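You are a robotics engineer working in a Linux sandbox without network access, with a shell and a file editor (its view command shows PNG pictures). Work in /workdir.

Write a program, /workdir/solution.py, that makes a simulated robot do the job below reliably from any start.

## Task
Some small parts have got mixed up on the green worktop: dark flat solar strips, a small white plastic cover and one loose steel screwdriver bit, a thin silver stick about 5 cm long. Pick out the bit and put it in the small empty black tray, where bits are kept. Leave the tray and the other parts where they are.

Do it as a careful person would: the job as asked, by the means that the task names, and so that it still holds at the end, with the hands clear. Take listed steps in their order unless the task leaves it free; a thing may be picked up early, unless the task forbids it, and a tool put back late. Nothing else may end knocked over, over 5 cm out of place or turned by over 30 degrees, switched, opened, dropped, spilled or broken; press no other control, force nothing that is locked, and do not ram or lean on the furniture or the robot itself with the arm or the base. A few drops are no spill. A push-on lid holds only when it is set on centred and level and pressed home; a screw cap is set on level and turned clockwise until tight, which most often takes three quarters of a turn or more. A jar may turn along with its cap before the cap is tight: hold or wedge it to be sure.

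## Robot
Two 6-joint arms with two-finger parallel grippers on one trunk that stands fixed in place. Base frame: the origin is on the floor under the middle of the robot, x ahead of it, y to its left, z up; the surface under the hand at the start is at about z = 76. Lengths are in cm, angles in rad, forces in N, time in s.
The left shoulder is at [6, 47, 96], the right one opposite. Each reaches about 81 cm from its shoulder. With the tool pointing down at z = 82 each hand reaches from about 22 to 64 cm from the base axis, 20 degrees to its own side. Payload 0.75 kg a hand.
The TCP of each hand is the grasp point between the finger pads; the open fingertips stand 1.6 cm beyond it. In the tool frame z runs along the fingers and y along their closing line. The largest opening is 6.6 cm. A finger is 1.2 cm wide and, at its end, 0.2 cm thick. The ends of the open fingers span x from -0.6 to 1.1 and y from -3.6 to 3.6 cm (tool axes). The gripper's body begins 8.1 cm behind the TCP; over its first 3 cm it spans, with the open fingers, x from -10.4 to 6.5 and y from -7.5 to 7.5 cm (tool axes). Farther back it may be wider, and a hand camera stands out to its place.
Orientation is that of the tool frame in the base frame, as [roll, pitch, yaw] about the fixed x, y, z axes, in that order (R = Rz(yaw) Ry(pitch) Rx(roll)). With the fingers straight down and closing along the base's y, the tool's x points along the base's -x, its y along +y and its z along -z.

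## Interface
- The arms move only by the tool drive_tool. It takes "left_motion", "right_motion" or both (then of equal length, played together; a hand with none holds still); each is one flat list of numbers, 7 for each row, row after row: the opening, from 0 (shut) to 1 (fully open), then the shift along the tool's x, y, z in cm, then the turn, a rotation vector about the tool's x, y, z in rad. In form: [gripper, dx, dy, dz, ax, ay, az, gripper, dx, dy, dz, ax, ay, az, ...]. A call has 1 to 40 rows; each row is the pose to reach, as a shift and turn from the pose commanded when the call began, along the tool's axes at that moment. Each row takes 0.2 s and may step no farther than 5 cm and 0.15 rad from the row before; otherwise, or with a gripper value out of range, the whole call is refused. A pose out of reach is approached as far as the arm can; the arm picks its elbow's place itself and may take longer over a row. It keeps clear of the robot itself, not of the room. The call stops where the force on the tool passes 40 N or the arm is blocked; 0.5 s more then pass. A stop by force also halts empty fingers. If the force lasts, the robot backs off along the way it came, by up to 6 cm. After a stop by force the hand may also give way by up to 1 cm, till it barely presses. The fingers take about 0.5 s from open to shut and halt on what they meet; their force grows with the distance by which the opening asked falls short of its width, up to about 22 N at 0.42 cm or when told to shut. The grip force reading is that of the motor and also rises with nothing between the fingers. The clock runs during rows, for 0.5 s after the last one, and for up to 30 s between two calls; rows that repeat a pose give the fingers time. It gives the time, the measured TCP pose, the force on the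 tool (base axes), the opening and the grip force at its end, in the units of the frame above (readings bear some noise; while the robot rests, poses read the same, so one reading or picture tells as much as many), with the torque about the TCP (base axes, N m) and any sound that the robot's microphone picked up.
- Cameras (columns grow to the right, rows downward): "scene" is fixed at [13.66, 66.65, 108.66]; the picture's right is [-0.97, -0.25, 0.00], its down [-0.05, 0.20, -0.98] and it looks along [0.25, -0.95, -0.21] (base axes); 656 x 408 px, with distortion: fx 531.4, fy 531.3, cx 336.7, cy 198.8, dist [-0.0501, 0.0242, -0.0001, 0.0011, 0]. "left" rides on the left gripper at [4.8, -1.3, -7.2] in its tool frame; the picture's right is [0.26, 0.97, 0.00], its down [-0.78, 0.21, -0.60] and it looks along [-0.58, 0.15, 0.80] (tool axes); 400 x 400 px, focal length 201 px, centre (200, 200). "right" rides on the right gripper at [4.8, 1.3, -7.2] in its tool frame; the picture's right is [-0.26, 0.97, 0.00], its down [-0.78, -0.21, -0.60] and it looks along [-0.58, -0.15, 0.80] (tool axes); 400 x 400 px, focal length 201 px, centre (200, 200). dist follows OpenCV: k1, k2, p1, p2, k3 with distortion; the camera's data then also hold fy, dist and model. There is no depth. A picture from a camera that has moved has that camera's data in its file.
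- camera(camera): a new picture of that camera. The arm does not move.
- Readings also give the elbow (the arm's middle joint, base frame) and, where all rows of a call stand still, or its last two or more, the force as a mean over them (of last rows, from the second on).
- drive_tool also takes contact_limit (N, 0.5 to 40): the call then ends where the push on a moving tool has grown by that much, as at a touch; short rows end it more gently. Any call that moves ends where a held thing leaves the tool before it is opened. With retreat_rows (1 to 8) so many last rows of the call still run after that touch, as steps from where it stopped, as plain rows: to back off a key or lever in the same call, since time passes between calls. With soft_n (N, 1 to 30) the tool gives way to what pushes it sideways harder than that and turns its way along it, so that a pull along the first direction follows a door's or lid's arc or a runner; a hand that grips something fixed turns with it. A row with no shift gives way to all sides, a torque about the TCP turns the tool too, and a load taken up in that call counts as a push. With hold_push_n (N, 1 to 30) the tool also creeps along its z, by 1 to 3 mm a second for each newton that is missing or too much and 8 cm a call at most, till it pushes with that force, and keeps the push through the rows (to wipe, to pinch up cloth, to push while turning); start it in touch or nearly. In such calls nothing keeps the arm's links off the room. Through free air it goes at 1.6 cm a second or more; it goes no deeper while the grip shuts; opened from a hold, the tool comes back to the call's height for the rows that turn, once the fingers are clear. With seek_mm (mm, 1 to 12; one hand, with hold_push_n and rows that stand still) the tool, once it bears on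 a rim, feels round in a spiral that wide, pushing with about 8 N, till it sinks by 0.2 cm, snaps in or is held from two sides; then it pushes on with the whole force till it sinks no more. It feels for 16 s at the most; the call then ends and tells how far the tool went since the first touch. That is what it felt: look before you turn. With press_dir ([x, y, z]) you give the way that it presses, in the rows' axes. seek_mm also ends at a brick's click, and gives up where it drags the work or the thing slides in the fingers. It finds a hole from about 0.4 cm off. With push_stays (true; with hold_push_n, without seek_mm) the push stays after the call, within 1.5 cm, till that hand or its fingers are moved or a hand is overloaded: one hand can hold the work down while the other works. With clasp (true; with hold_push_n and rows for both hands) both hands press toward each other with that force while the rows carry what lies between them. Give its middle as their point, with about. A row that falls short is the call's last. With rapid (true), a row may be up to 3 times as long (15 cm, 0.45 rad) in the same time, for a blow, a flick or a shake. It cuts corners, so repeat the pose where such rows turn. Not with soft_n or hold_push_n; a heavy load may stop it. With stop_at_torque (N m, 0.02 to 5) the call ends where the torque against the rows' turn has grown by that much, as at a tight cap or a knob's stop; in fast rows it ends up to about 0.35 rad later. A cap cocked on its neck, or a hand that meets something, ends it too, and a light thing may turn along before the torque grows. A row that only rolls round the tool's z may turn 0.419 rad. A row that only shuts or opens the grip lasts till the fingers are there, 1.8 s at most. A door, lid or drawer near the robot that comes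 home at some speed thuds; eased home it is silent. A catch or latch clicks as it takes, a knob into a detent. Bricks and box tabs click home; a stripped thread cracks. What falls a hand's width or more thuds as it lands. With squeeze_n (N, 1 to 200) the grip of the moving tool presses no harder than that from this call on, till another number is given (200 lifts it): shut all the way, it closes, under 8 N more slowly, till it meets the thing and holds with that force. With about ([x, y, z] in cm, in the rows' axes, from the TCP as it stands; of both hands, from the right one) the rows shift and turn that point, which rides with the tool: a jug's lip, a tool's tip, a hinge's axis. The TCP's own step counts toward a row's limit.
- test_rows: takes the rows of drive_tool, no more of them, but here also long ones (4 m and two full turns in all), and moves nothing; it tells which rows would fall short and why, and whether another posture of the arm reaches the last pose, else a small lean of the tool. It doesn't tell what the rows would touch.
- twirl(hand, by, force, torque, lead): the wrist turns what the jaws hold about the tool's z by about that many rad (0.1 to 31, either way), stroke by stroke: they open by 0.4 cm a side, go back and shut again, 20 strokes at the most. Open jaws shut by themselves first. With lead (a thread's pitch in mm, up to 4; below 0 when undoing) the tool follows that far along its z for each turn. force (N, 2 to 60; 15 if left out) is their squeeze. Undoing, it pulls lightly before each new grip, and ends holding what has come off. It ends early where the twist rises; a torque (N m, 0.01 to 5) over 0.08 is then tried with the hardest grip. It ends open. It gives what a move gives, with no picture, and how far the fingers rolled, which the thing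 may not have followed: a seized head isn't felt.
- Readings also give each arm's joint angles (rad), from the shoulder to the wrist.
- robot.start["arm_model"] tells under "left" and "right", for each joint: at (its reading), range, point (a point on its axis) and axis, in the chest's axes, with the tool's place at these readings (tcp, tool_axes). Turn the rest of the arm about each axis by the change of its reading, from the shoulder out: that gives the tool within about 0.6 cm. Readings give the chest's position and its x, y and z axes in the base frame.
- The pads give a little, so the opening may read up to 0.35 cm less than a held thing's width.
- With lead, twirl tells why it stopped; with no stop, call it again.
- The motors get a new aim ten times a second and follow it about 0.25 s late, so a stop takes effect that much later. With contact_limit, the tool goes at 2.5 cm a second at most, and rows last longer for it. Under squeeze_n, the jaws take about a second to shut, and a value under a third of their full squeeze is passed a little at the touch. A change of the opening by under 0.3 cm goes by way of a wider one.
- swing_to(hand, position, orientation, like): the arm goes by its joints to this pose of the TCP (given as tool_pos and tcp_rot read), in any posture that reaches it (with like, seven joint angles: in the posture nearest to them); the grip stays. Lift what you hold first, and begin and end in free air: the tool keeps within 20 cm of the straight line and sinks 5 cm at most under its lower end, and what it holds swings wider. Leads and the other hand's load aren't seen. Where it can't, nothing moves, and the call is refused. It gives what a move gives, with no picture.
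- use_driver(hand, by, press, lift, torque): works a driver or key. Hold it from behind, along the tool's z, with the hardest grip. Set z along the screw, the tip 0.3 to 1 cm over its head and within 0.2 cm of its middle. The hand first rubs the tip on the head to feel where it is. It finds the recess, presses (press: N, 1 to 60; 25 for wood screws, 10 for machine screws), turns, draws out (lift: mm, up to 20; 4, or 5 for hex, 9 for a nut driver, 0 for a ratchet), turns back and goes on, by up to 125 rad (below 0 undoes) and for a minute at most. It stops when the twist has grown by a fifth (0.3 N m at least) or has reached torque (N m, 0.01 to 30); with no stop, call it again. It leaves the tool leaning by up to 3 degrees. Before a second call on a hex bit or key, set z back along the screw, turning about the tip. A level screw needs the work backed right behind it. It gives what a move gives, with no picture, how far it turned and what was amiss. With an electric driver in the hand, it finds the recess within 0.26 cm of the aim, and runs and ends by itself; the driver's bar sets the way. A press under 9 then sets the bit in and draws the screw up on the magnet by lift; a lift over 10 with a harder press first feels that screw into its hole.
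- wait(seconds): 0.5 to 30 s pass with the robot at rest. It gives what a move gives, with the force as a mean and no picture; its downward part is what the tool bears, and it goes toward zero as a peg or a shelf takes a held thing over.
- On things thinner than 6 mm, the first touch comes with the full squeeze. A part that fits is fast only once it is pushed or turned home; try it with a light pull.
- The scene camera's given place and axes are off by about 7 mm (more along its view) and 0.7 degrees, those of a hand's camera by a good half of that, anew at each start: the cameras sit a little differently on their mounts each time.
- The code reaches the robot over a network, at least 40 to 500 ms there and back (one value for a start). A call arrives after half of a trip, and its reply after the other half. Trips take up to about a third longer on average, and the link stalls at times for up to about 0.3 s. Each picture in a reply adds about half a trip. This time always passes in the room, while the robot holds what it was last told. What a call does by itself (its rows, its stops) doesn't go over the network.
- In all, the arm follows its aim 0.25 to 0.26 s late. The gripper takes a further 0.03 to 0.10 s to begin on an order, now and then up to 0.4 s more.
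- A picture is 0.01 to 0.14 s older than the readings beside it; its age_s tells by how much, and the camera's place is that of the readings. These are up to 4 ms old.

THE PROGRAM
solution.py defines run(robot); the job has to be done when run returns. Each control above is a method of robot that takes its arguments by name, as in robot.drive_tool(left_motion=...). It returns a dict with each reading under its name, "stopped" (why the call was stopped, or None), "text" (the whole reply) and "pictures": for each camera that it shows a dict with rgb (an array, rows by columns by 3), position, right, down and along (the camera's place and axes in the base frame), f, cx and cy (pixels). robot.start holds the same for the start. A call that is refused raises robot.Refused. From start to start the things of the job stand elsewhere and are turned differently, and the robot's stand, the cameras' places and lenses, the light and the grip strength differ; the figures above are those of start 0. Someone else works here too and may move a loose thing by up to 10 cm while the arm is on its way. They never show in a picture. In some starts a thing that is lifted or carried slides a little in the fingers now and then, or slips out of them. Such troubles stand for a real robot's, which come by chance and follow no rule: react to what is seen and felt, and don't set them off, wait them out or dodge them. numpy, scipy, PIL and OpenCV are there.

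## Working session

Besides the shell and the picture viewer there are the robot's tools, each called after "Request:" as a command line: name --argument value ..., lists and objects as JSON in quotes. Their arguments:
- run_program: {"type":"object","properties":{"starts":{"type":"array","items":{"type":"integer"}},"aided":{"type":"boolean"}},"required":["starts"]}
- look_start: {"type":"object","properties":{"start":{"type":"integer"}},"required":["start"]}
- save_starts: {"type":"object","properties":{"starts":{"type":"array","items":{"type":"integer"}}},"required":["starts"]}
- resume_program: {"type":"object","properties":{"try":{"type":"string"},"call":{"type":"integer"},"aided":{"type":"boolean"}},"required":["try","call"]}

Start 0 reads:
time_s: 0.0
left_tool_pos: [30.42, 18.3, 109.45]
left_tcp_rot: [3.133, -0.005, 3.141]
left_ft_force: [-0.2, -0.8, 0.4]
left_torque: [-0.07, -0.04, -0.04]
left_grip_width: 6.59
left_grip_force: 0.1
left_joint angles: [0.866, 0.073, 0.0, 1.365, 0.0, 1.712, 0.866]
left_elbow: [11.31, 40.81, 125.5]
right_tool_pos: [39.9, -12.51, 96.71]
right_tcp_rot: [-3.133, -0.007, -3.141]
right_ft_force: [-0.6, 0.3, -1.2]
right_torque: [0.01, -0.05, -0.01]
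right_grip_width: 6.59
right_grip_force: 0.1
right_joint angles: [0.794, 0.466, 0.0, 1.22, 0.0, 1.468, 0.794]
right_elbow: [19.2, -33.62, 120.11]
chest position: [-0.03, -0.01, 96.02]
chest axes: [[1.0, -0.0002, 0.0], [0.0002, 1.0, 0.0], [0.0, 0.0, 1.0]]
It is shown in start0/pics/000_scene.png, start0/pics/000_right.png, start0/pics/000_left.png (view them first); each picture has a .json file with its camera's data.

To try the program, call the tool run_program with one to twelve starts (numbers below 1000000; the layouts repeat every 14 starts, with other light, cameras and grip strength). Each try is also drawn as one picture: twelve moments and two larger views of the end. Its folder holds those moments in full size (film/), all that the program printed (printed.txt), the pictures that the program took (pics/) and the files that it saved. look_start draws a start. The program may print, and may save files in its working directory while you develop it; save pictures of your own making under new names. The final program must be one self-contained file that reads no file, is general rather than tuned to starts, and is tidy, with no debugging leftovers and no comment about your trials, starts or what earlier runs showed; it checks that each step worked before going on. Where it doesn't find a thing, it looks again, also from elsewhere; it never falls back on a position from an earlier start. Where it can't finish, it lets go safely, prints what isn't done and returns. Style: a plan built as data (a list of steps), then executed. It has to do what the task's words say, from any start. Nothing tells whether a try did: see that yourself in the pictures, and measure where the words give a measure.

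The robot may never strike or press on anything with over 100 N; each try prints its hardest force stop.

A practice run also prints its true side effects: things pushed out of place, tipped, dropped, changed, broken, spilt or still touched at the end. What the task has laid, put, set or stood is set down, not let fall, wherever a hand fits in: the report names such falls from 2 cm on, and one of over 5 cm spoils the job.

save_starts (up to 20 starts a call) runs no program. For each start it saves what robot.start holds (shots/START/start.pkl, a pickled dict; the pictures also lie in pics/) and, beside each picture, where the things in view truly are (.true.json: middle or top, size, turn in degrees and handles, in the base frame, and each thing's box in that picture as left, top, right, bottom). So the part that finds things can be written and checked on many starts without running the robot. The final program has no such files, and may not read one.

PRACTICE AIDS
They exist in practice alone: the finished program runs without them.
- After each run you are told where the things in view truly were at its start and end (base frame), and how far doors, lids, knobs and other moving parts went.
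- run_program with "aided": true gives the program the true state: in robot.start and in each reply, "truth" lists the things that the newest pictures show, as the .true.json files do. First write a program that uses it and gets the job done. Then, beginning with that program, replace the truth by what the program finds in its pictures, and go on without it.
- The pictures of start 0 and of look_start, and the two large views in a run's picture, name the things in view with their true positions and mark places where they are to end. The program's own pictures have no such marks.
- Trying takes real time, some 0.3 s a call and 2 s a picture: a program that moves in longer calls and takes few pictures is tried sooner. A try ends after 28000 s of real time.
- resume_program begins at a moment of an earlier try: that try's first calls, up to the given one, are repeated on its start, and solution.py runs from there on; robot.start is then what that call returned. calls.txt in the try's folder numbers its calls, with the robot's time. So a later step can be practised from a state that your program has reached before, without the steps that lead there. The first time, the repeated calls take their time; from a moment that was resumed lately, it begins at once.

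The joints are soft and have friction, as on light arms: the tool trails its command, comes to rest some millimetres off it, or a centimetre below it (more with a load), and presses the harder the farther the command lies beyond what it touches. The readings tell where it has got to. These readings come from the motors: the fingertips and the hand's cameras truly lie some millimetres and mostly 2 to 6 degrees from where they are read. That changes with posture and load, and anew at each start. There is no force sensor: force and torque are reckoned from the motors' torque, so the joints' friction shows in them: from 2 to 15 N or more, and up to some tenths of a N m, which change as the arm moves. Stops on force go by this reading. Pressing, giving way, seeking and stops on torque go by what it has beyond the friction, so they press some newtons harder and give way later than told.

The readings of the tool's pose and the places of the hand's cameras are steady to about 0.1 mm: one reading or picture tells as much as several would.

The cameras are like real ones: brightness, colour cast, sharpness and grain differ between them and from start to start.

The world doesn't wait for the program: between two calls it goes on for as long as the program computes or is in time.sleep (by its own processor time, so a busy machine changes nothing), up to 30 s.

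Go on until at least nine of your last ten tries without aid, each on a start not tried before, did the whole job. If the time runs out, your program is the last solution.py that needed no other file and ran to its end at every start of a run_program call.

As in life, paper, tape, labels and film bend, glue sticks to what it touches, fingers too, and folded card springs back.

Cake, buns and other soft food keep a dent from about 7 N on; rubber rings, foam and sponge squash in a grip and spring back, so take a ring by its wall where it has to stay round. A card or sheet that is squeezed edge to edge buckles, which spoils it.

```bash
cd /workdir; ls -laR . | head -50; cat start0/pics/*.json
```

```text
.:
total 16
drwxr-xr-x  4 agent agent 4096 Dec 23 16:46 .
drwxr-xr-x 22 root  root  4096 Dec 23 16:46 ..
drwxr-xr-x  2 agent agent 4096 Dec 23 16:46 pics
drwxr-xr-x  3 agent agent 4096 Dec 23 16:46 start0

./pics:
total 8
drwxr-xr-x 2 agent agent 4096 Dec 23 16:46 .
drwxr-xr-x 4 agent agent 4096 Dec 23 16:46 ..

./start0:
total 12
drwxr-xr-x 3 agent agent 4096 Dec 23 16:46 .
drwxr-xr-x 4 agent agent 4096 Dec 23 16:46 ..
drwxr-xr-x 2 agent agent 4096 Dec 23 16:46 pics

./start0/pics:
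total 920
drwxr-xr-x 2 agent agent   4096 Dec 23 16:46 .
drwxr-xr-x 3 agent agent   4096 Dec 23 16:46 ..
-rw-r--r-- 1 agent agent    195 Jan  1  1970 000_left.json
-rw-r--r-- 1 agent agent 268958 Jan  1  1970 000_left.png
-rw-r--r-- 1 agent agent    195 Jan  1  1970 000_right.json
-rw-r--r-- 1 agent agent 224325 Jan  1  1970 000_right.png
-rw-r--r-- 1 agent agent    274 Jan  1  1970 000_scene.json
-rw-r--r-- 1 agent agent 423039 Jan  1  1970 000_scene.png
{"position": [25.59, 17.04, 116.69], "right": [-0.2562, 0.9665, 0.0087], "down": [0.7794, 0.2013, 0.5933], "along": [0.5717, 0.1588, -0.805], "f": 201.2, "cx": 200.0, "cy": 200.0, "age_s": 0.052}{"position": [35.02, -11.2, 103.99], "right": [0.2551, 0.9669, -0.0112], "down": [0.7811, -0.1991, 0.5917], "along": [0.57, -0.1597, -0.806], "f": 201.2, "cx": 200.0, "cy": 200.0, "age_s": 0.045}{"position": [13.66, 66.65, 108.66], "right": [-0.9681, -0.2507, 0.0], "down": [-0.0529, 0.2042, -0.9775], "along": [0.2451, -0.9463, -0.211], "f": 531.4, "cx": 336.7, "cy": 198.8, "fy": 531.3, "dist": [-0.0501, 0.0242, -0.0001, 0.0011, 0], "model": "radial", "age_s": 0.05}
```

View /workdir/start0/pics/000_scene.png

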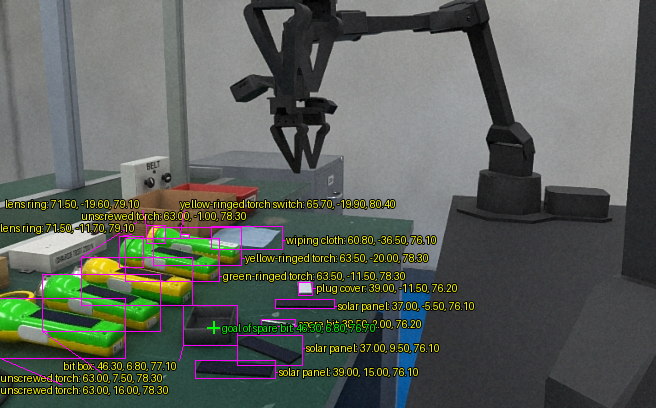

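View /workdir/start0/pics/000_right.png

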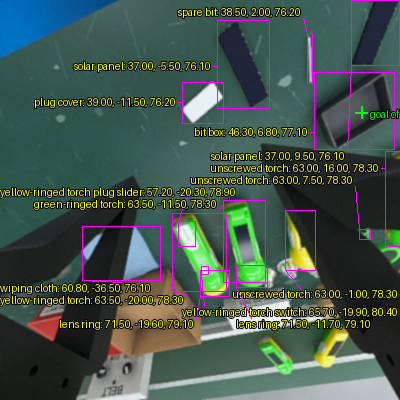

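View /workdir/start0/pics/000_left.png

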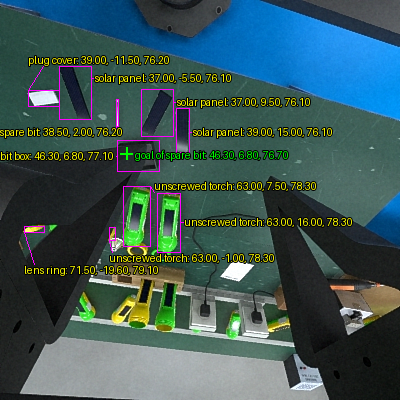

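Request:
save_starts --starts '[0,1,2,3,4,5,6,7,8,9,10,11,12,13,14,15,16,17,18,19]'

```text
shots/0: start.pkl, pics/000_scene.true.json, pics/000_right.true.json, pics/000_left.true.json
shots/1: start.pkl, pics/000_scene.true.json, pics/000_right.true.json, pics/000_left.true.json
shots/2: start.pkl, pics/000_scene.true.json, pics/000_right.true.json, pics/000_left.true.json
shots/3: start.pkl, pics/000_scene.true.json, pics/000_right.true.json, pics/000_left.true.json
shots/4: start.pkl, pics/000_scene.true.json, pics/000_right.true.json, pics/000_left.true.json
shots/5: start.pkl, pics/000_scene.true.json, pics/000_right.true.json, pics/000_left.true.json
shots/6: start.pkl, pics/000_scene.true.json, pics/000_right.true.json, pics/000_left.true.json
shots/7: start.pkl, pics/000_scene.true.json, pics/000_right.true.json, pics/000_left.true.json
shots/8: start.pkl, pics/000_scene.true.json, pics/000_right.true.json, pics/000_left.true.json
shots/9: start.pkl, pics/000_scene.true.json, pics/000_right.true.json, pics/000_left.true.json
shots/10: start.pkl, pics/000_scene.true.json, pics/000_right.true.json, pics/000_left.true.json
shots/11: start.pkl, pics/000_scene.true.json, pics/000_right.true.json, pics/000_left.true.json
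shots/12: start.pkl, pics/000_scene.true.json, pics/000_right.true.json, pics/000_left.true.json
shots/13: start.pkl, pics/000_scene.true.json, pics/000_right.true.json, pics/000_left.true.json
shots/14: start.pkl, pics/000_scene.true.json, pics/000_right.true.json, pics/000_left.true.json
shots/15: start.pkl, pics/000_scene.true.json, pics/000_right.true.json, pics/000_left.true.json
shots/16: start.pkl, pics/000_scene.true.json, pics/000_right.true.json, pics/000_left.true.json
shots/17: start.pkl, pics/000_scene.true.json, pics/000_right.true.json, pics/000_left.true.json
shots/18: start.pkl, pics/000_scene.true.json, pics/000_right.true.json, pics/000_left.true.json
shots/19: start.pkl, pics/000_scene.true.json, pics/000_right.true.json, pics/000_left.true.json
```

```bash
cd /workdir; ls -R shots/0; cat shots/0/pics/000_scene.true.json; python3 -c "
import pickle,numpy as np
s=pickle.load(open('shots/0/start.pkl','rb'))
for k,v in s.items():
    if k=='pictures':
        for c,p in v.items(): print(c,{a:(b.shape if a=='rgb' else b) for a,b in p.items()})
    else: print(k,':',v)
"; nproc; python3 -V; python3 -c "import cv2,scipy;print(cv2.__version__,scipy.__version__)"; pip list 2>/dev/null
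```

```text
shots/0:
pics
start.pkl

shots/0/pics:
000_left.json
000_left.png
000_left.true.json
000_right.json
000_right.png
000_right.true.json
000_scene.json
000_scene.png
000_scene.true.json
{"time_s": 0.0, "things": [{"name": "spare bit", "centre": [38.5, 2.0, 76.2], "size": [0.4, 0.3, 5.0], "yaw": -90.0, "tilt": 90, "foot_top_z": [75.9, 76.4], "box": [261, 319, 295, 326]}, {"name": "bit box", "centre": [46.3, 6.8, 77.1], "size": [7.5, 6.0, 2.2], "yaw": 109.0, "tilt": 0, "foot_top_z": [76.0, 78.2], "box": [183, 305, 237, 345]}, {"name": "plug cover", "centre": [39.0, -11.5, 76.2], "size": [5.0, 2.2, 0.4], "yaw": -70.0, "tilt": 0, "foot_top_z": [76.0, 76.4], "box": [298, 282, 312, 295]}, {"name": "solar panel", "centre": [37.0, -5.5, 76.1], "size": [8.8, 2.5, 0.3], "yaw": 15.0, "tilt": 0, "foot_top_z": [76.0, 76.3], "box": [275, 299, 334, 308]}, {"name": "yellow-ringed torch plug slider", "centre": [57.2, -20.3, 78.9], "moves": "slides", "axis": [-0.99, -0.05, -0.09], "now": 0.0, "shut_open": [0.0, 1.6]}, {"name": "green-ringed torch", "centre": [63.5, -11.5, 78.3], "size": [5.5, 5.5, 16.8], "yaw": -92.0, "tilt": 85, "foot_top_z": [74.8, 81.9], "box": [125, 238, 219, 281]}, {"name": "solar panel", "centre": [37.0, 9.5, 76.1], "size": [8.8, 2.5, 0.3], "yaw": -20.0, "tilt": 0, "foot_top_z": [76.0, 76.3], "box": [237, 335, 302, 365]}, {"name": "yellow-ringed torch", "centre": [63.5, -20.0, 78.3], "size": [5.5, 5.5, 16.8], "yaw": 93.0, "tilt": 85, "foot_top_z": [74.9, 81.8], "box": [153, 227, 241, 265]}, {"name": "unscrewed torch", "centre": [63.0, -1.0, 78.3], "size": [5.5, 5.5, 16.8], "yaw": -89.0, "tilt": 86, "foot_top_z": [74.9, 81.6], "box": [81, 257, 192, 305]}, {"name": "yellow-ringed torch switch", "centre": [65.7, -19.9, 80.4], "moves": "slides", "axis": [0.99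, 0.05, 0.09], "now": -0.0, "shut_open": [0.0, 0.5], "box": [180, 234, 189, 238]}, {"name": "solar panel", "centre": [39.0, 15.0, 76.1], "size": [8.8, 2.5, 0.3], "yaw": 10.0, "tilt": 0, "foot_top_z": [76.0, 76.3], "box": [195, 360, 275, 378]}, {"name": "unscrewed torch", "centre": [63.0, 7.5, 78.3], "size": [5.5, 5.5, 16.8], "yaw": -94.0, "tilt": 86, "foot_top_z": [74.9, 81.6], "box": [42, 274, 160, 331]}, {"name": "lens ring", "centre": [71.5, -11.7, 79.1], "size": [6.0, 6.0, 1.3], "yaw": -92.0, "tilt": 85, "foot_top_z": [75.9, 82.2], "box": [119, 236, 143, 267]}, {"name": "lens ring", "centre": [71.5, -19.6, 79.1], "size": [6.0, 6.0, 1.3], "yaw": 93.0, "tilt": 85, "foot_top_z": [76.0, 82.1], "box": [146, 225, 165, 243]}, {"name": "wiping cloth", "centre": [60.8, -36.5, 76.1], "corners": [[67.0, -42.8, 76.4], [66.3, -30.2, 76.2], [53.7, -29.9, 76.1], [54.6, -42.5, 76.3]], "top_z": 76.5, "own_corners": [[53.7, -29.9, 76.1], [54.6, -42.5, 76.3], [67.0, -42.8, 76.4], [66.3, -30.2, 76.2]], "lies_open": 1.0, "box": [211, 226, 282, 249]}, {"name": "unscrewed torch", "centre": [63.0, 16.0, 78.3], "size": [5.5, 5.5, 16.8], "yaw": -86.0, "tilt": 86, "foot_top_z": [74.9, 81.6], "box": [-2, 298, 125, 358]}]}stopped : None
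text : time_s: 0.0
left_tool_pos: [30.42, 18.3, 109.45]
left_tcp_rot: [3.133, -0.005, 3.141]
left_ft_force: [-0.2, -0.8, 0.4]
left_torque: [-0.07, -0.04, -0.04]
left_grip_width: 6.59
left_grip_force: 0.1
left_joint angles: [0.866, 0.073, 0.0, 1.365, 0.0, 1.712, 0.866]
left_elbow: [11.31, 40.81, 125.5]
right_tool_pos: [39.9, -12.51, 96.71]
right_tcp_rot: [-3.133, -0.007, -3.141]
right_ft_force: [-0.6, 0.3, -1.2]
right_torque: [0.01, -0.05, -0.01]
right_grip_width: 6.59
right_grip_force: 0.1
right_joint angles: [0.794, 0.466, 0.0, 1.22, 0.0, 1.468, 0.794]
right_elbow: [19.2, -33.62, 120.11]
chest position: [-0.03, -0.01, 96.02]
chest axes: [[1.0, -0.0002, 0.0], [0.0002, 1.0, 0.0], [0.0, 0.0, 1.0]]
time_s : 0.0
left_tool_pos : [30.42, 18.3, 109.45]
left_tcp_rot : [3.133, -0.005, 3.141]
left_ft_force : [-0.2, -0.8, 0.4]
left_torque : [-0.07, -0.04, -0.04]
left_grip_width : 6.59
left_grip_force : 0.1
left_joint angles : [0.866, 0.073, 0.0, 1.365, 0.0, 1.712, 0.866]
left_elbow : [11.31, 40.81, 125.5]
right_tool_pos : [39.9, -12.51, 96.71]
right_tcp_rot : [-3.133, -0.007, -3.141]
right_ft_force : [-0.6, 0.3, -1.2]
right_torque : [0.01, -0.05, -0.01]
right_grip_width : 6.59
right_grip_force : 0.1
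right_joint angles : [0.794, 0.466, 0.0, 1.22, 0.0, 1.468, 0.794]
right_elbow : [19.2, -33.62, 120.11]
chest position : [-0.03, -0.01, 96.02]
chest axes : [[1.0, -0.0002, 0.0], [0.0002, 1.0, 0.0], [0.0, 0.0, 1.0]]
scene {'position': array([ 13.66,  66.65, 108.66]), 'right': array([-0.9681, -0.2507,  0.    ]), 'down': array([-0.0529,  0.2042, -0.9775]), 'along': array([ 0.2451, -0.9463, -0.211 ]), 'f': 531.4, 'cx': 336.7, 'cy': 198.8, 'fy': 531.3, 'dist': array([-0.0501,  0.0242, -0.0001,  0.0011,  0.    ]), 'model': 'radial', 'age_s': 0.05, 'rgb': (408, 656, 3)}
right {'position': array([ 35.02, -11.2 , 103.99]), 'right': array([ 0.2551,  0.9669, -0.0112]), 'down': array([ 0.7811, -0.1991,  0.5917]), 'along': array([ 0.57  , -0.1597, -0.806 ]), 'f': 201.2, 'cx': 200.0, 'cy': 200.0, 'age_s': 0.045, 'rgb': (400, 400, 3)}
left {'position': array([ 25.59,  17.04, 116.69]), 'right': array([-0.2562,  0.9665,  0.0087]), 'down': array([0.7794, 0.2013, 0.5933]), 'along': array([ 0.5717,  0.1588, -0.805 ]), 'f': 201.2, 'cx': 200.0, 'cy': 200.0, 'age_s': 0.052, 'rgb': (400, 400, 3)}
arm_model : {'left': {'at': [0.86656, 0.07348, 0.00017, 1.3652, -0.00035, 1.71304, 0.86551], 'range': [[-3.05433, 3.05433], [-1.81514, 1.22173], [0.0, 0.0], [0.03491, 3.10669], [-3.05433, 3.05433], [-1.8326, 2.19911], [-3.05433, 3.05433]], 'point': [[6.0, 47.0, -4.8], [6.0, 47.0, 0.0], [6.0, 47.0, 0.0], [11.27, 40.8, 29.48], [24.11, 25.69, 32.12], [30.52, 18.13, 33.43], [30.46, 18.22, 22.96]], 'axis': [[0.0, 0.0, -1.0], [0.7621, 0.6475, 0.0], [0.0, 0.0, 0.0], [0.7621, 0.6475, 0.0], [-0.6418, 0.7554, -0.1317], [0.7621, 0.6475, 0.0004], [0.0063, -0.008, 0.9999]], 'slides': [False, False, False, False, False, False, False], 'tcp': [30.41, 18.29, 13.46], 'tool_axes': [[-1.0, 0.0002, 0.0055], [0.0002, 1.0, 0.008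], [-0.0055, 0.008, -1.0]]}, 'right': {'at': [0.79465, 0.46583, 0.0, 1.21964, -0.00035, 1.46835, 0.7936], 'range': [[-3.05433, 3.05433], [-1.81514, 1.22173], [0.0, 0.0], [0.03491, 3.10669], [-3.05433, 3.05433], [-1.8326, 2.19911], [-3.05433, 3.05433]], 'point': [[6.0, -47.0, -4.81], [6.0, -47.0, 0.0], [6.0, -47.0, 0.0], [19.17, -33.59, 24.13], [33.08, -19.41, 21.84], [40.04, -12.32, 20.7], [39.96, -12.41, 10.22]], 'axis': [[0.0, 0.0, 1.0], [-0.7136, 0.7005, 0.0], [0.0, 0.0, 0.0], [-0.7136, 0.7005, 0.0], [0.6959, 0.7089, -0.1144], [-0.7136, 0.7005, -0.0003], [-0.0084, -0.0089, -0.9999]], 'slides': [False, False, False, False, False, False, False], 'tcp': [39.88, -12.5, 0.72], 'tool_axes': [[-1.0, -0.0003, 0.0076], [-0.0003, 1.0, -0.0089], [-0.0076, -0.0089, -0.9999]]}}
2
Python 3.13.15
4.12.0 1.16.1
```

```bash
cd /workdir; cat > tab.py <<'E'
import pickle,json,numpy as np,sys,cv2
for i in map(int,sys.argv[1:]):
    s=pickle.load(open(f'shots/{i}/start.pkl','rb'))
    T={}
    for c in ['scene','left','right']:
        for t in json.load(open(f'shots/{i}/pics/000_{c}.true.json'))['things']:
            T[(t['name'],tuple(t['centre']))]=t
    print(i,'L',s['left_tool_pos'],s['left_tcp_rot'],'R',s['right_tool_pos'],s['right_tcp_rot'],s['chest position'],s['pictures']['scene']['position'])
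    for (n,c),t in sorted(T.items()):
        if n in('spare bit','bit box','plug cover','solar panel'): print('    ',n,c,t['yaw'],t['size'],t['foot_top_z'])
E
python3 tab.py $(seq 0 19)
python3 - <<'E'
import cv2,numpy as np
for c,n in (('scene',3),('left',5),('right',5)):
    ims=[cv2.imread(f'/workdir/shots/{i}/pics/000_{c}.png') for i in range(15)]
    cv2.imwrite(f'/workdir/pics/all_{c}.png',np.vstack([np.hstack(ims[k:k+n]) for k in range(0,15,n)]))
E
```

```text
0 L [30.42, 18.3, 109.45] [3.133, -0.005, 3.141] R [39.9, -12.51, 96.71] [-3.133, -0.007, -3.141] [-0.03, -0.01, 96.02] [ 13.66  66.65 108.66]
     bit box (46.3, 6.8, 77.1) 109.0 [7.5, 6.0, 2.2] [76.0, 78.2]
     plug cover (39.0, -11.5, 76.2) -70.0 [5.0, 2.2, 0.4] [76.0, 76.4]
     solar panel (37.0, -5.5, 76.1) 15.0 [8.8, 2.5, 0.3] [76.0, 76.3]
     solar panel (37.0, 9.5, 76.1) -20.0 [8.8, 2.5, 0.3] [76.0, 76.3]
     solar panel (39.0, 15.0, 76.1) 10.0 [8.8, 2.5, 0.3] [76.0, 76.3]
     spare bit (38.5, 2.0, 76.2) -90.0 [0.4, 0.3, 5.0] [75.9, 76.4]
1 L [32.54, 14.0, 99.38] [3.133, -0.005, 3.14] R [38.82, -15.47, 96.76] [-3.131, -0.009, 3.142] [0.01, -0.01, 96.01] [ 93.66   6.34 107.55]
     bit box (41.7, 0.9, 77.1) -8.0 [7.5, 6.0, 2.2] [76.0, 78.2]
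     plug cover (34.0, -11.5, 76.2) -70.0 [5.0, 2.2, 0.4] [76.0, 76.4]
     solar panel (32.0, -5.5, 76.1) 15.0 [8.8, 2.5, 0.3] [76.0, 76.3]
     solar panel (32.0, 9.5, 76.1) -20.0 [8.8, 2.5, 0.3] [76.0, 76.3]
     solar panel (34.0, 15.0, 76.1) 10.0 [8.8, 2.5, 0.3] [76.0, 76.3]
     spare bit (33.5, 2.0, 76.2) -90.0 [0.4, 0.3, 5.0] [75.9, 76.4]
2 L [34.64, 7.0, 96.62] [3.129, -0.01, 3.14] R [26.24, -12.38, 107.99] [-3.131, -0.004, 3.142] [-0.0, -0.01, 96.01] [ 97.49  17.24 108.26]
     bit box (46.5, -7.7, 77.1) 105.0 [7.5, 6.0, 2.2] [76.0, 78.2]
     plug cover (39.0, -16.5, 76.2) -70.0 [5.0, 2.2, 0.4] [76.0, 76.4]
     solar panel (37.0, -10.5, 76.1) 15.0 [8.8, 2.5, 0.3] [76.0, 76.3]
     solar panel (37.0, 4.5, 76.1) -20.0 [8.8, 2.5, 0.3] [76.0, 76.3]
     solar panel (39.0, 10.0, 76.1) 10.0 [8.8, 2.5, 0.3] [76.0, 76.3]
     spare bit (38.5, -3.0, 76.2) -90.0 [0.4, 0.3, 5.0] [75.9, 76.4]
3 L [35.69, 21.92, 100.94] [3.133, -0.007, -3.141] R [35.23, -3.23, 96.6] [-3.129, -0.007, -3.141] [0.01, 0.0, 96.01] [ 96.35  19.22 120.05]
     bit box (48.4, 14.7, 77.1) 9.0 [7.5, 6.0, 2.2] [76.0, 78.2]
     plug cover (39.0, -6.5, 76.2) -70.0 [5.0, 2.2, 0.4] [76.0, 76.4]
     solar panel (37.0, -0.5, 76.1) 15.0 [8.8, 2.5, 0.3] [76.0, 76.3]
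     solar panel (37.0, 14.5, 76.1) -20.0 [8.8, 2.5, 0.3] [76.0, 76.3]
     solar panel (39.0, 20.0, 76.1) 10.0 [8.8, 2.5, 0.3] [76.0, 76.3]
     spare bit (38.5, 7.0, 76.2) -90.0 [0.4, 0.3, 5.0] [75.9, 76.4]
4 L [31.96, 15.3, 106.36] [3.133, -0.008, -3.141] R [35.64, -21.93, 100.82] [-3.135, -0.007, -3.14] [-0.01, -0.01, 96.0] [125.45 -39.72 123.11]
     bit box (48.0, -1.2, 77.1) -175.0 [7.5, 6.0, 2.2] [76.0, 78.2]
     plug cover (39.0, -16.5, 76.2) -70.0 [5.0, 2.2, 0.4] [76.0, 76.4]
     solar panel (37.0, -10.5, 76.1) 15.0 [8.8, 2.5, 0.3] [76.0, 76.3]
     solar panel (37.0, 4.5, 76.1) -20.0 [8.8, 2.5, 0.3] [76.0, 76.3]
     solar panel (39.0, 10.0, 76.1) 10.0 [8.8, 2.5, 0.3] [76.0, 76.3]
     spare bit (38.5, -3.0, 76.2) -90.0 [0.4, 0.3, 5.0] [75.9, 76.4]
5 L [34.36, 8.59, 100.7] [3.131, -0.007, 3.14] R [31.93, -15.39, 103.38] [-3.133, -0.007, -3.14] [0.0, -0.01, 96.0] [ 97.36 -23.63 107.55]
     bit box (47.1, -3.0, 77.1) -127.0 [7.5, 6.0, 2.2] [76.0, 78.2]
     plug cover (39.0, -16.5, 76.2) -70.0 [5.0, 2.2, 0.4] [76.0, 76.4]
     solar panel (37.0, -10.5, 76.1) 15.0 [8.8, 2.5, 0.3] [76.0, 76.3]
     solar panel (37.0, 4.5, 76.1) -20.0 [8.8, 2.5, 0.3] [76.0, 76.3]
     solar panel (39.0, 10.0, 76.1) 10.0 [8.8, 2.5, 0.3] [76.0, 76.3]
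     spare bit (38.5, -3.0, 76.2) -90.0 [0.4, 0.3, 5.0] [75.9, 76.4]
6 L [37.63, 24.07, 100.9] [3.133, -0.009, 3.142] R [32.81, -13.21, 104.9] [-3.131, -0.007, -3.141] [-0.02, -0.01, 96.0] [ 91.08  25.05 113.81]
     bit box (41.5, 1.6, 77.1) -66.0 [7.5, 6.0, 2.2] [76.0, 78.2]
     plug cover (34.0, -6.5, 76.2) -70.0 [5.0, 2.2, 0.4] [76.0, 76.4]
     solar panel (32.0, -0.5, 76.1) 15.0 [8.8, 2.5, 0.3] [76.0, 76.3]
     solar panel (32.0, 14.5, 76.1) -20.0 [8.8, 2.5, 0.3] [76.0, 76.3]
     solar panel (34.0, 20.0, 76.1) 10.0 [8.8, 2.5, 0.3] [76.0, 76.3]
     spare bit (33.5, 7.0, 76.2) -90.0 [0.4, 0.3, 5.0] [75.9, 76.4]
7 L [36.72, 25.28, 101.38] [3.134, -0.009, 3.14] R [35.07, -4.36, 96.61] [-3.129, -0.009, -3.14] [-0.0, -0.0, 96.0] [ 92.83  22.71 115.26]
     bit box (43.4, 14.0, 77.1) -16.0 [7.5, 6.0, 2.2] [76.0, 78.2]
     plug cover (34.0, -11.5, 76.2) -70.0 [5.0, 2.2, 0.4] [76.0, 76.4]
     solar panel (32.0, -5.5, 76.1) 15.0 [8.8, 2.5, 0.3] [76.0, 76.3]
     solar panel (32.0, 9.5, 76.1) -20.0 [8.8, 2.5, 0.3] [76.0, 76.3]
     solar panel (34.0, 15.0, 76.1) 10.0 [8.8, 2.5, 0.3] [76.0, 76.3]
     spare bit (33.5, 2.0, 76.2) -90.0 [0.4, 0.3, 5.0] [75.9, 76.4]
8 L [35.04, 5.18, 101.15] [3.131, -0.009, 3.142] R [43.73, -34.87, 100.26] [-3.14, -0.01, -3.141] [0.01, -0.01, 95.99] [ 90.45 -46.76 108.27]
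     bit box (42.5, -17.9, 77.1) -44.0 [7.5, 6.0, 2.2] [76.0, 78.2]
     plug cover (34.0, -16.5, 76.2) -70.0 [5.0, 2.2, 0.4] [76.0, 76.4]
     solar panel (32.0, -10.5, 76.1) 15.0 [8.8, 2.5, 0.3] [76.0, 76.3]
     solar panel (32.0, 4.5, 76.1) -20.0 [8.8, 2.5, 0.3] [76.0, 76.3]
     solar panel (34.0, 10.0, 76.1) 10.0 [8.8, 2.5, 0.3] [76.0, 76.3]
     spare bit (33.5, -3.0, 76.2) -90.0 [0.4, 0.3, 5.0] [75.9, 76.4]
9 L [35.05, 4.85, 100.27] [3.13, -0.007, 3.138] R [35.25, -22.5, 107.6] [-3.135, -0.009, -3.14] [-0.0, -0.01, 96.01] [ -2.35  50.83 111.38]
     bit box (43.1, -10.5, 77.1) -95.0 [7.5, 6.0, 2.2] [76.0, 78.2]
     plug cover (34.0, -16.5, 76.2) -70.0 [5.0, 2.2, 0.4] [76.0, 76.4]
     solar panel (32.0, -10.5, 76.1) 15.0 [8.8, 2.5, 0.3] [76.0, 76.3]
     solar panel (32.0, 4.5, 76.1) -20.0 [8.8, 2.5, 0.3] [76.0, 76.3]
     solar panel (34.0, 10.0, 76.1) 10.0 [8.8, 2.5, 0.3] [76.0, 76.3]
     spare bit (33.5, -3.0, 76.2) -90.0 [0.4, 0.3, 5.0] [75.9, 76.4]
10 L [26.77, 11.26, 107.95] [3.131, -0.005, 3.14] R [33.36, -11.97, 104.75] [-3.133, -0.007, -3.14] [-0.01, 0.01, 95.99] [ 94.25  -6.24 110.79]
     bit box (43.0, 0.7, 77.1) -178.0 [7.5, 6.0, 2.2] [76.0, 78.2]
     plug cover (34.0, -16.5, 76.2) -70.0 [5.0, 2.2, 0.4] [76.0, 76.4]
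     solar panel (32.0, -10.5, 76.1) 15.0 [8.8, 2.5, 0.3] [76.0, 76.3]
     solar panel (32.0, 4.5, 76.1) -20.0 [8.8, 2.5, 0.3] [76.0, 76.3]
     solar panel (34.0, 10.0, 76.1) 10.0 [8.8, 2.5, 0.3] [76.0, 76.3]
     spare bit (33.5, -3.0, 76.2) -90.0 [0.4, 0.3, 5.0] [75.9, 76.4]
11 L [34.25, 24.12, 109.47] [3.136, -0.007, -3.142] R [35.31, -1.97, 96.6] [-3.128, -0.007, -3.14] [-0.01, 0.02, 96.0] [109.85 -47.5  133.54]
     bit box (48.4, 17.0, 77.1) 18.0 [7.5, 6.0, 2.2] [76.0, 78.2]
     plug cover (39.0, -6.5, 76.2) -70.0 [5.0, 2.2, 0.4] [76.0, 76.4]
     solar panel (37.0, -0.5, 76.1) 15.0 [8.8, 2.5, 0.3] [76.0, 76.3]
     solar panel (37.0, 14.5, 76.1) -20.0 [8.8, 2.5, 0.3] [76.0, 76.3]
     solar panel (39.0, 20.0, 76.1) 10.0 [8.8, 2.5, 0.3] [76.0, 76.3]
     spare bit (38.5, 7.0, 76.2) -90.0 [0.4, 0.3, 5.0] [75.9, 76.4]
12 L [37.1, 19.15, 101.26] [3.134, -0.011, 3.141] R [34.13, -9.11, 101.92] [-3.131, -0.008, -3.141] [-0.0, 0.01, 96.01] [ 71.3  -52.89 109.48]
     bit box (52.1, 7.1, 77.1) 164.0 [7.5, 6.0, 2.2] [76.0, 78.2]
     plug cover (44.0, -11.5, 76.2) -70.0 [5.0, 2.2, 0.4] [76.0, 76.4]
     solar panel (42.0, -5.5, 76.1) 15.0 [8.8, 2.5, 0.3] [76.0, 76.3]
     solar panel (42.0, 9.5, 76.1) -20.0 [8.8, 2.5, 0.3] [76.0, 76.3]
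     solar panel (44.0, 15.0, 76.1) 10.0 [8.8, 2.5, 0.3] [76.0, 76.3]
     spare bit (43.5, 2.0, 76.2) -90.0 [0.4, 0.3, 5.0] [75.9, 76.4]
13 L [30.33, 18.25, 109.56] [3.133, -0.009, 3.14] R [27.83, -8.15, 106.57] [-3.131, -0.005, -3.141] [-0.0, -0.0, 96.01] [ 52.51 -59.   106.17]
     bit box (47.3, 5.9, 77.1) 92.0 [7.5, 6.0, 2.2] [76.0, 78.2]
     plug cover (39.0, -11.5, 76.2) -70.0 [5.0, 2.2, 0.4] [76.0, 76.4]
     solar panel (37.0, -5.5, 76.1) 15.0 [8.8, 2.5, 0.3] [76.0, 76.3]
     solar panel (37.0, 9.5, 76.1) -20.0 [8.8, 2.5, 0.3] [76.0, 76.3]
     solar panel (39.0, 15.0, 76.1) 10.0 [8.8, 2.5, 0.3] [76.0, 76.3]
     spare bit (38.5, 2.0, 76.2) -90.0 [0.4, 0.3, 5.0] [75.9, 76.4]
14 L [30.63, 17.9, 108.02] [3.135, -0.005, -3.141] R [40.21, -11.39, 96.68] [-3.131, -0.008, -3.14] [-0.02, -0.02, 95.99] [-10.78  50.8  117.  ]
     bit box (46.3, 6.8, 77.1) 109.0 [7.5, 6.0, 2.2] [76.0, 78.2]
     plug cover (39.0, -11.5, 76.2) -70.0 [5.0, 2.2, 0.4] [76.0, 76.4]
     solar panel (37.0, -5.5, 76.1) 15.0 [8.8, 2.5, 0.3] [76.0, 76.3]
     solar panel (37.0, 9.5, 76.1) -20.0 [8.8, 2.5, 0.3] [76.0, 76.3]
     solar panel (39.0, 15.0, 76.1) 10.0 [8.8, 2.5, 0.3] [76.0, 76.3]
     spare bit (38.5, 2.0, 76.2) -90.0 [0.4, 0.3, 5.0] [75.9, 76.4]
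15 L [32.48, 14.2, 99.77] [3.131, -0.007, -3.141] R [27.87, -7.94, 106.79] [-3.131, -0.004, -3.14] [0.0, 0.0, 96.01] [ 93.03 -14.86 104.71]
     bit box (41.7, 0.9, 77.1) -8.0 [7.5, 6.0, 2.2] [76.0, 78.2]
     plug cover (34.0, -11.5, 76.2) -70.0 [5.0, 2.2, 0.4] [76.0, 76.4]
     solar panel (32.0, -5.5, 76.1) 15.0 [8.8, 2.5, 0.3] [76.0, 76.3]
     solar panel (32.0, 9.5, 76.1) -20.0 [8.8, 2.5, 0.3] [76.0, 76.3]
     solar panel (34.0, 15.0, 76.1) 10.0 [8.8, 2.5, 0.3] [76.0, 76.3]
     spare bit (33.5, 2.0, 76.2) -90.0 [0.4, 0.3, 5.0] [75.9, 76.4]
16 L [34.4, 8.21, 96.63] [3.129, -0.01, 3.14] R [26.24, -12.34, 107.45] [-3.131, -0.005, -3.141] [0.01, 0.0, 96.0] [ 56.5  -67.12 104.33]
     bit box (46.5, -7.7, 77.1) 105.0 [7.5, 6.0, 2.2] [76.0, 78.2]
     plug cover (39.0, -16.5, 76.2) -70.0 [5.0, 2.2, 0.4] [76.0, 76.4]
     solar panel (37.0, -10.5, 76.1) 15.0 [8.8, 2.5, 0.3] [76.0, 76.3]
     solar panel (37.0, 4.5, 76.1) -20.0 [8.8, 2.5, 0.3] [76.0, 76.3]
     solar panel (39.0, 10.0, 76.1) 10.0 [8.8, 2.5, 0.3] [76.0, 76.3]
     spare bit (38.5, -3.0, 76.2) -90.0 [0.4, 0.3, 5.0] [75.9, 76.4]
17 L [43.68, 36.14, 101.93] [3.137, -0.012, 3.14] R [35.24, -3.11, 96.58] [-3.129, -0.007, 3.142] [0.0, 0.0, 96.02] [ 92.49  47.34 115.69]
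     bit box (48.4, 14.7, 77.1) 9.0 [7.5, 6.0, 2.2] [76.0, 78.2]
     plug cover (39.0, -6.5, 76.2) -70.0 [5.0, 2.2, 0.4] [76.0, 76.4]
     solar panel (37.0, -0.5, 76.1) 15.0 [8.8, 2.5, 0.3] [76.0, 76.3]
     solar panel (37.0, 14.5, 76.1) -20.0 [8.8, 2.5, 0.3] [76.0, 76.3]
     solar panel (39.0, 20.0, 76.1) 10.0 [8.8, 2.5, 0.3] [76.0, 76.3]
     spare bit (38.5, 7.0, 76.2) -90.0 [0.4, 0.3, 5.0] [75.9, 76.4]
18 L [27.57, 9.0, 106.81] [3.131, -0.007, 3.14] R [30.95, -17.23, 106.12] [-3.133, -0.004, -3.14] [-0.0, 0.0, 96.0] [ 92.03  22.67 117.12]
     bit box (48.0, -1.2, 77.1) -175.0 [7.5, 6.0, 2.2] [76.0, 78.2]
     plug cover (39.0, -16.5, 76.2) -70.0 [5.0, 2.2, 0.4] [76.0, 76.4]
     solar panel (37.0, -10.5, 76.1) 15.0 [8.8, 2.5, 0.3] [76.0, 76.3]
     solar panel (37.0, 4.5, 76.1) -20.0 [8.8, 2.5, 0.3] [76.0, 76.3]
     solar panel (39.0, 10.0, 76.1) 10.0 [8.8, 2.5, 0.3] [76.0, 76.3]
     spare bit (38.5, -3.0, 76.2) -90.0 [0.4, 0.3, 5.0] [75.9, 76.4]
19 L [27.37, 9.66, 106.22] [3.131, -0.005, 3.14] R [32.61, -13.85, 103.88] [-3.131, -0.007, 3.142] [-0.0, 0.01, 96.0] [ 91.87  22.77 120.35]
     bit box (47.1, -3.0, 77.1) -127.0 [7.5, 6.0, 2.2] [76.0, 78.2]
     plug cover (39.0, -16.5, 76.2) -70.0 [5.0, 2.2, 0.4] [76.0, 76.4]
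     solar panel (37.0, -10.5, 76.1) 15.0 [8.8, 2.5, 0.3] [76.0, 76.3]
     solar panel (37.0, 4.5, 76.1) -20.0 [8.8, 2.5, 0.3] [76.0, 76.3]
     solar panel (39.0, 10.0, 76.1) 10.0 [8.8, 2.5, 0.3] [76.0, 76.3]
     spare bit (38.5, -3.0, 76.2) -90.0 [0.4, 0.3, 5.0] [75.9, 76.4]
```

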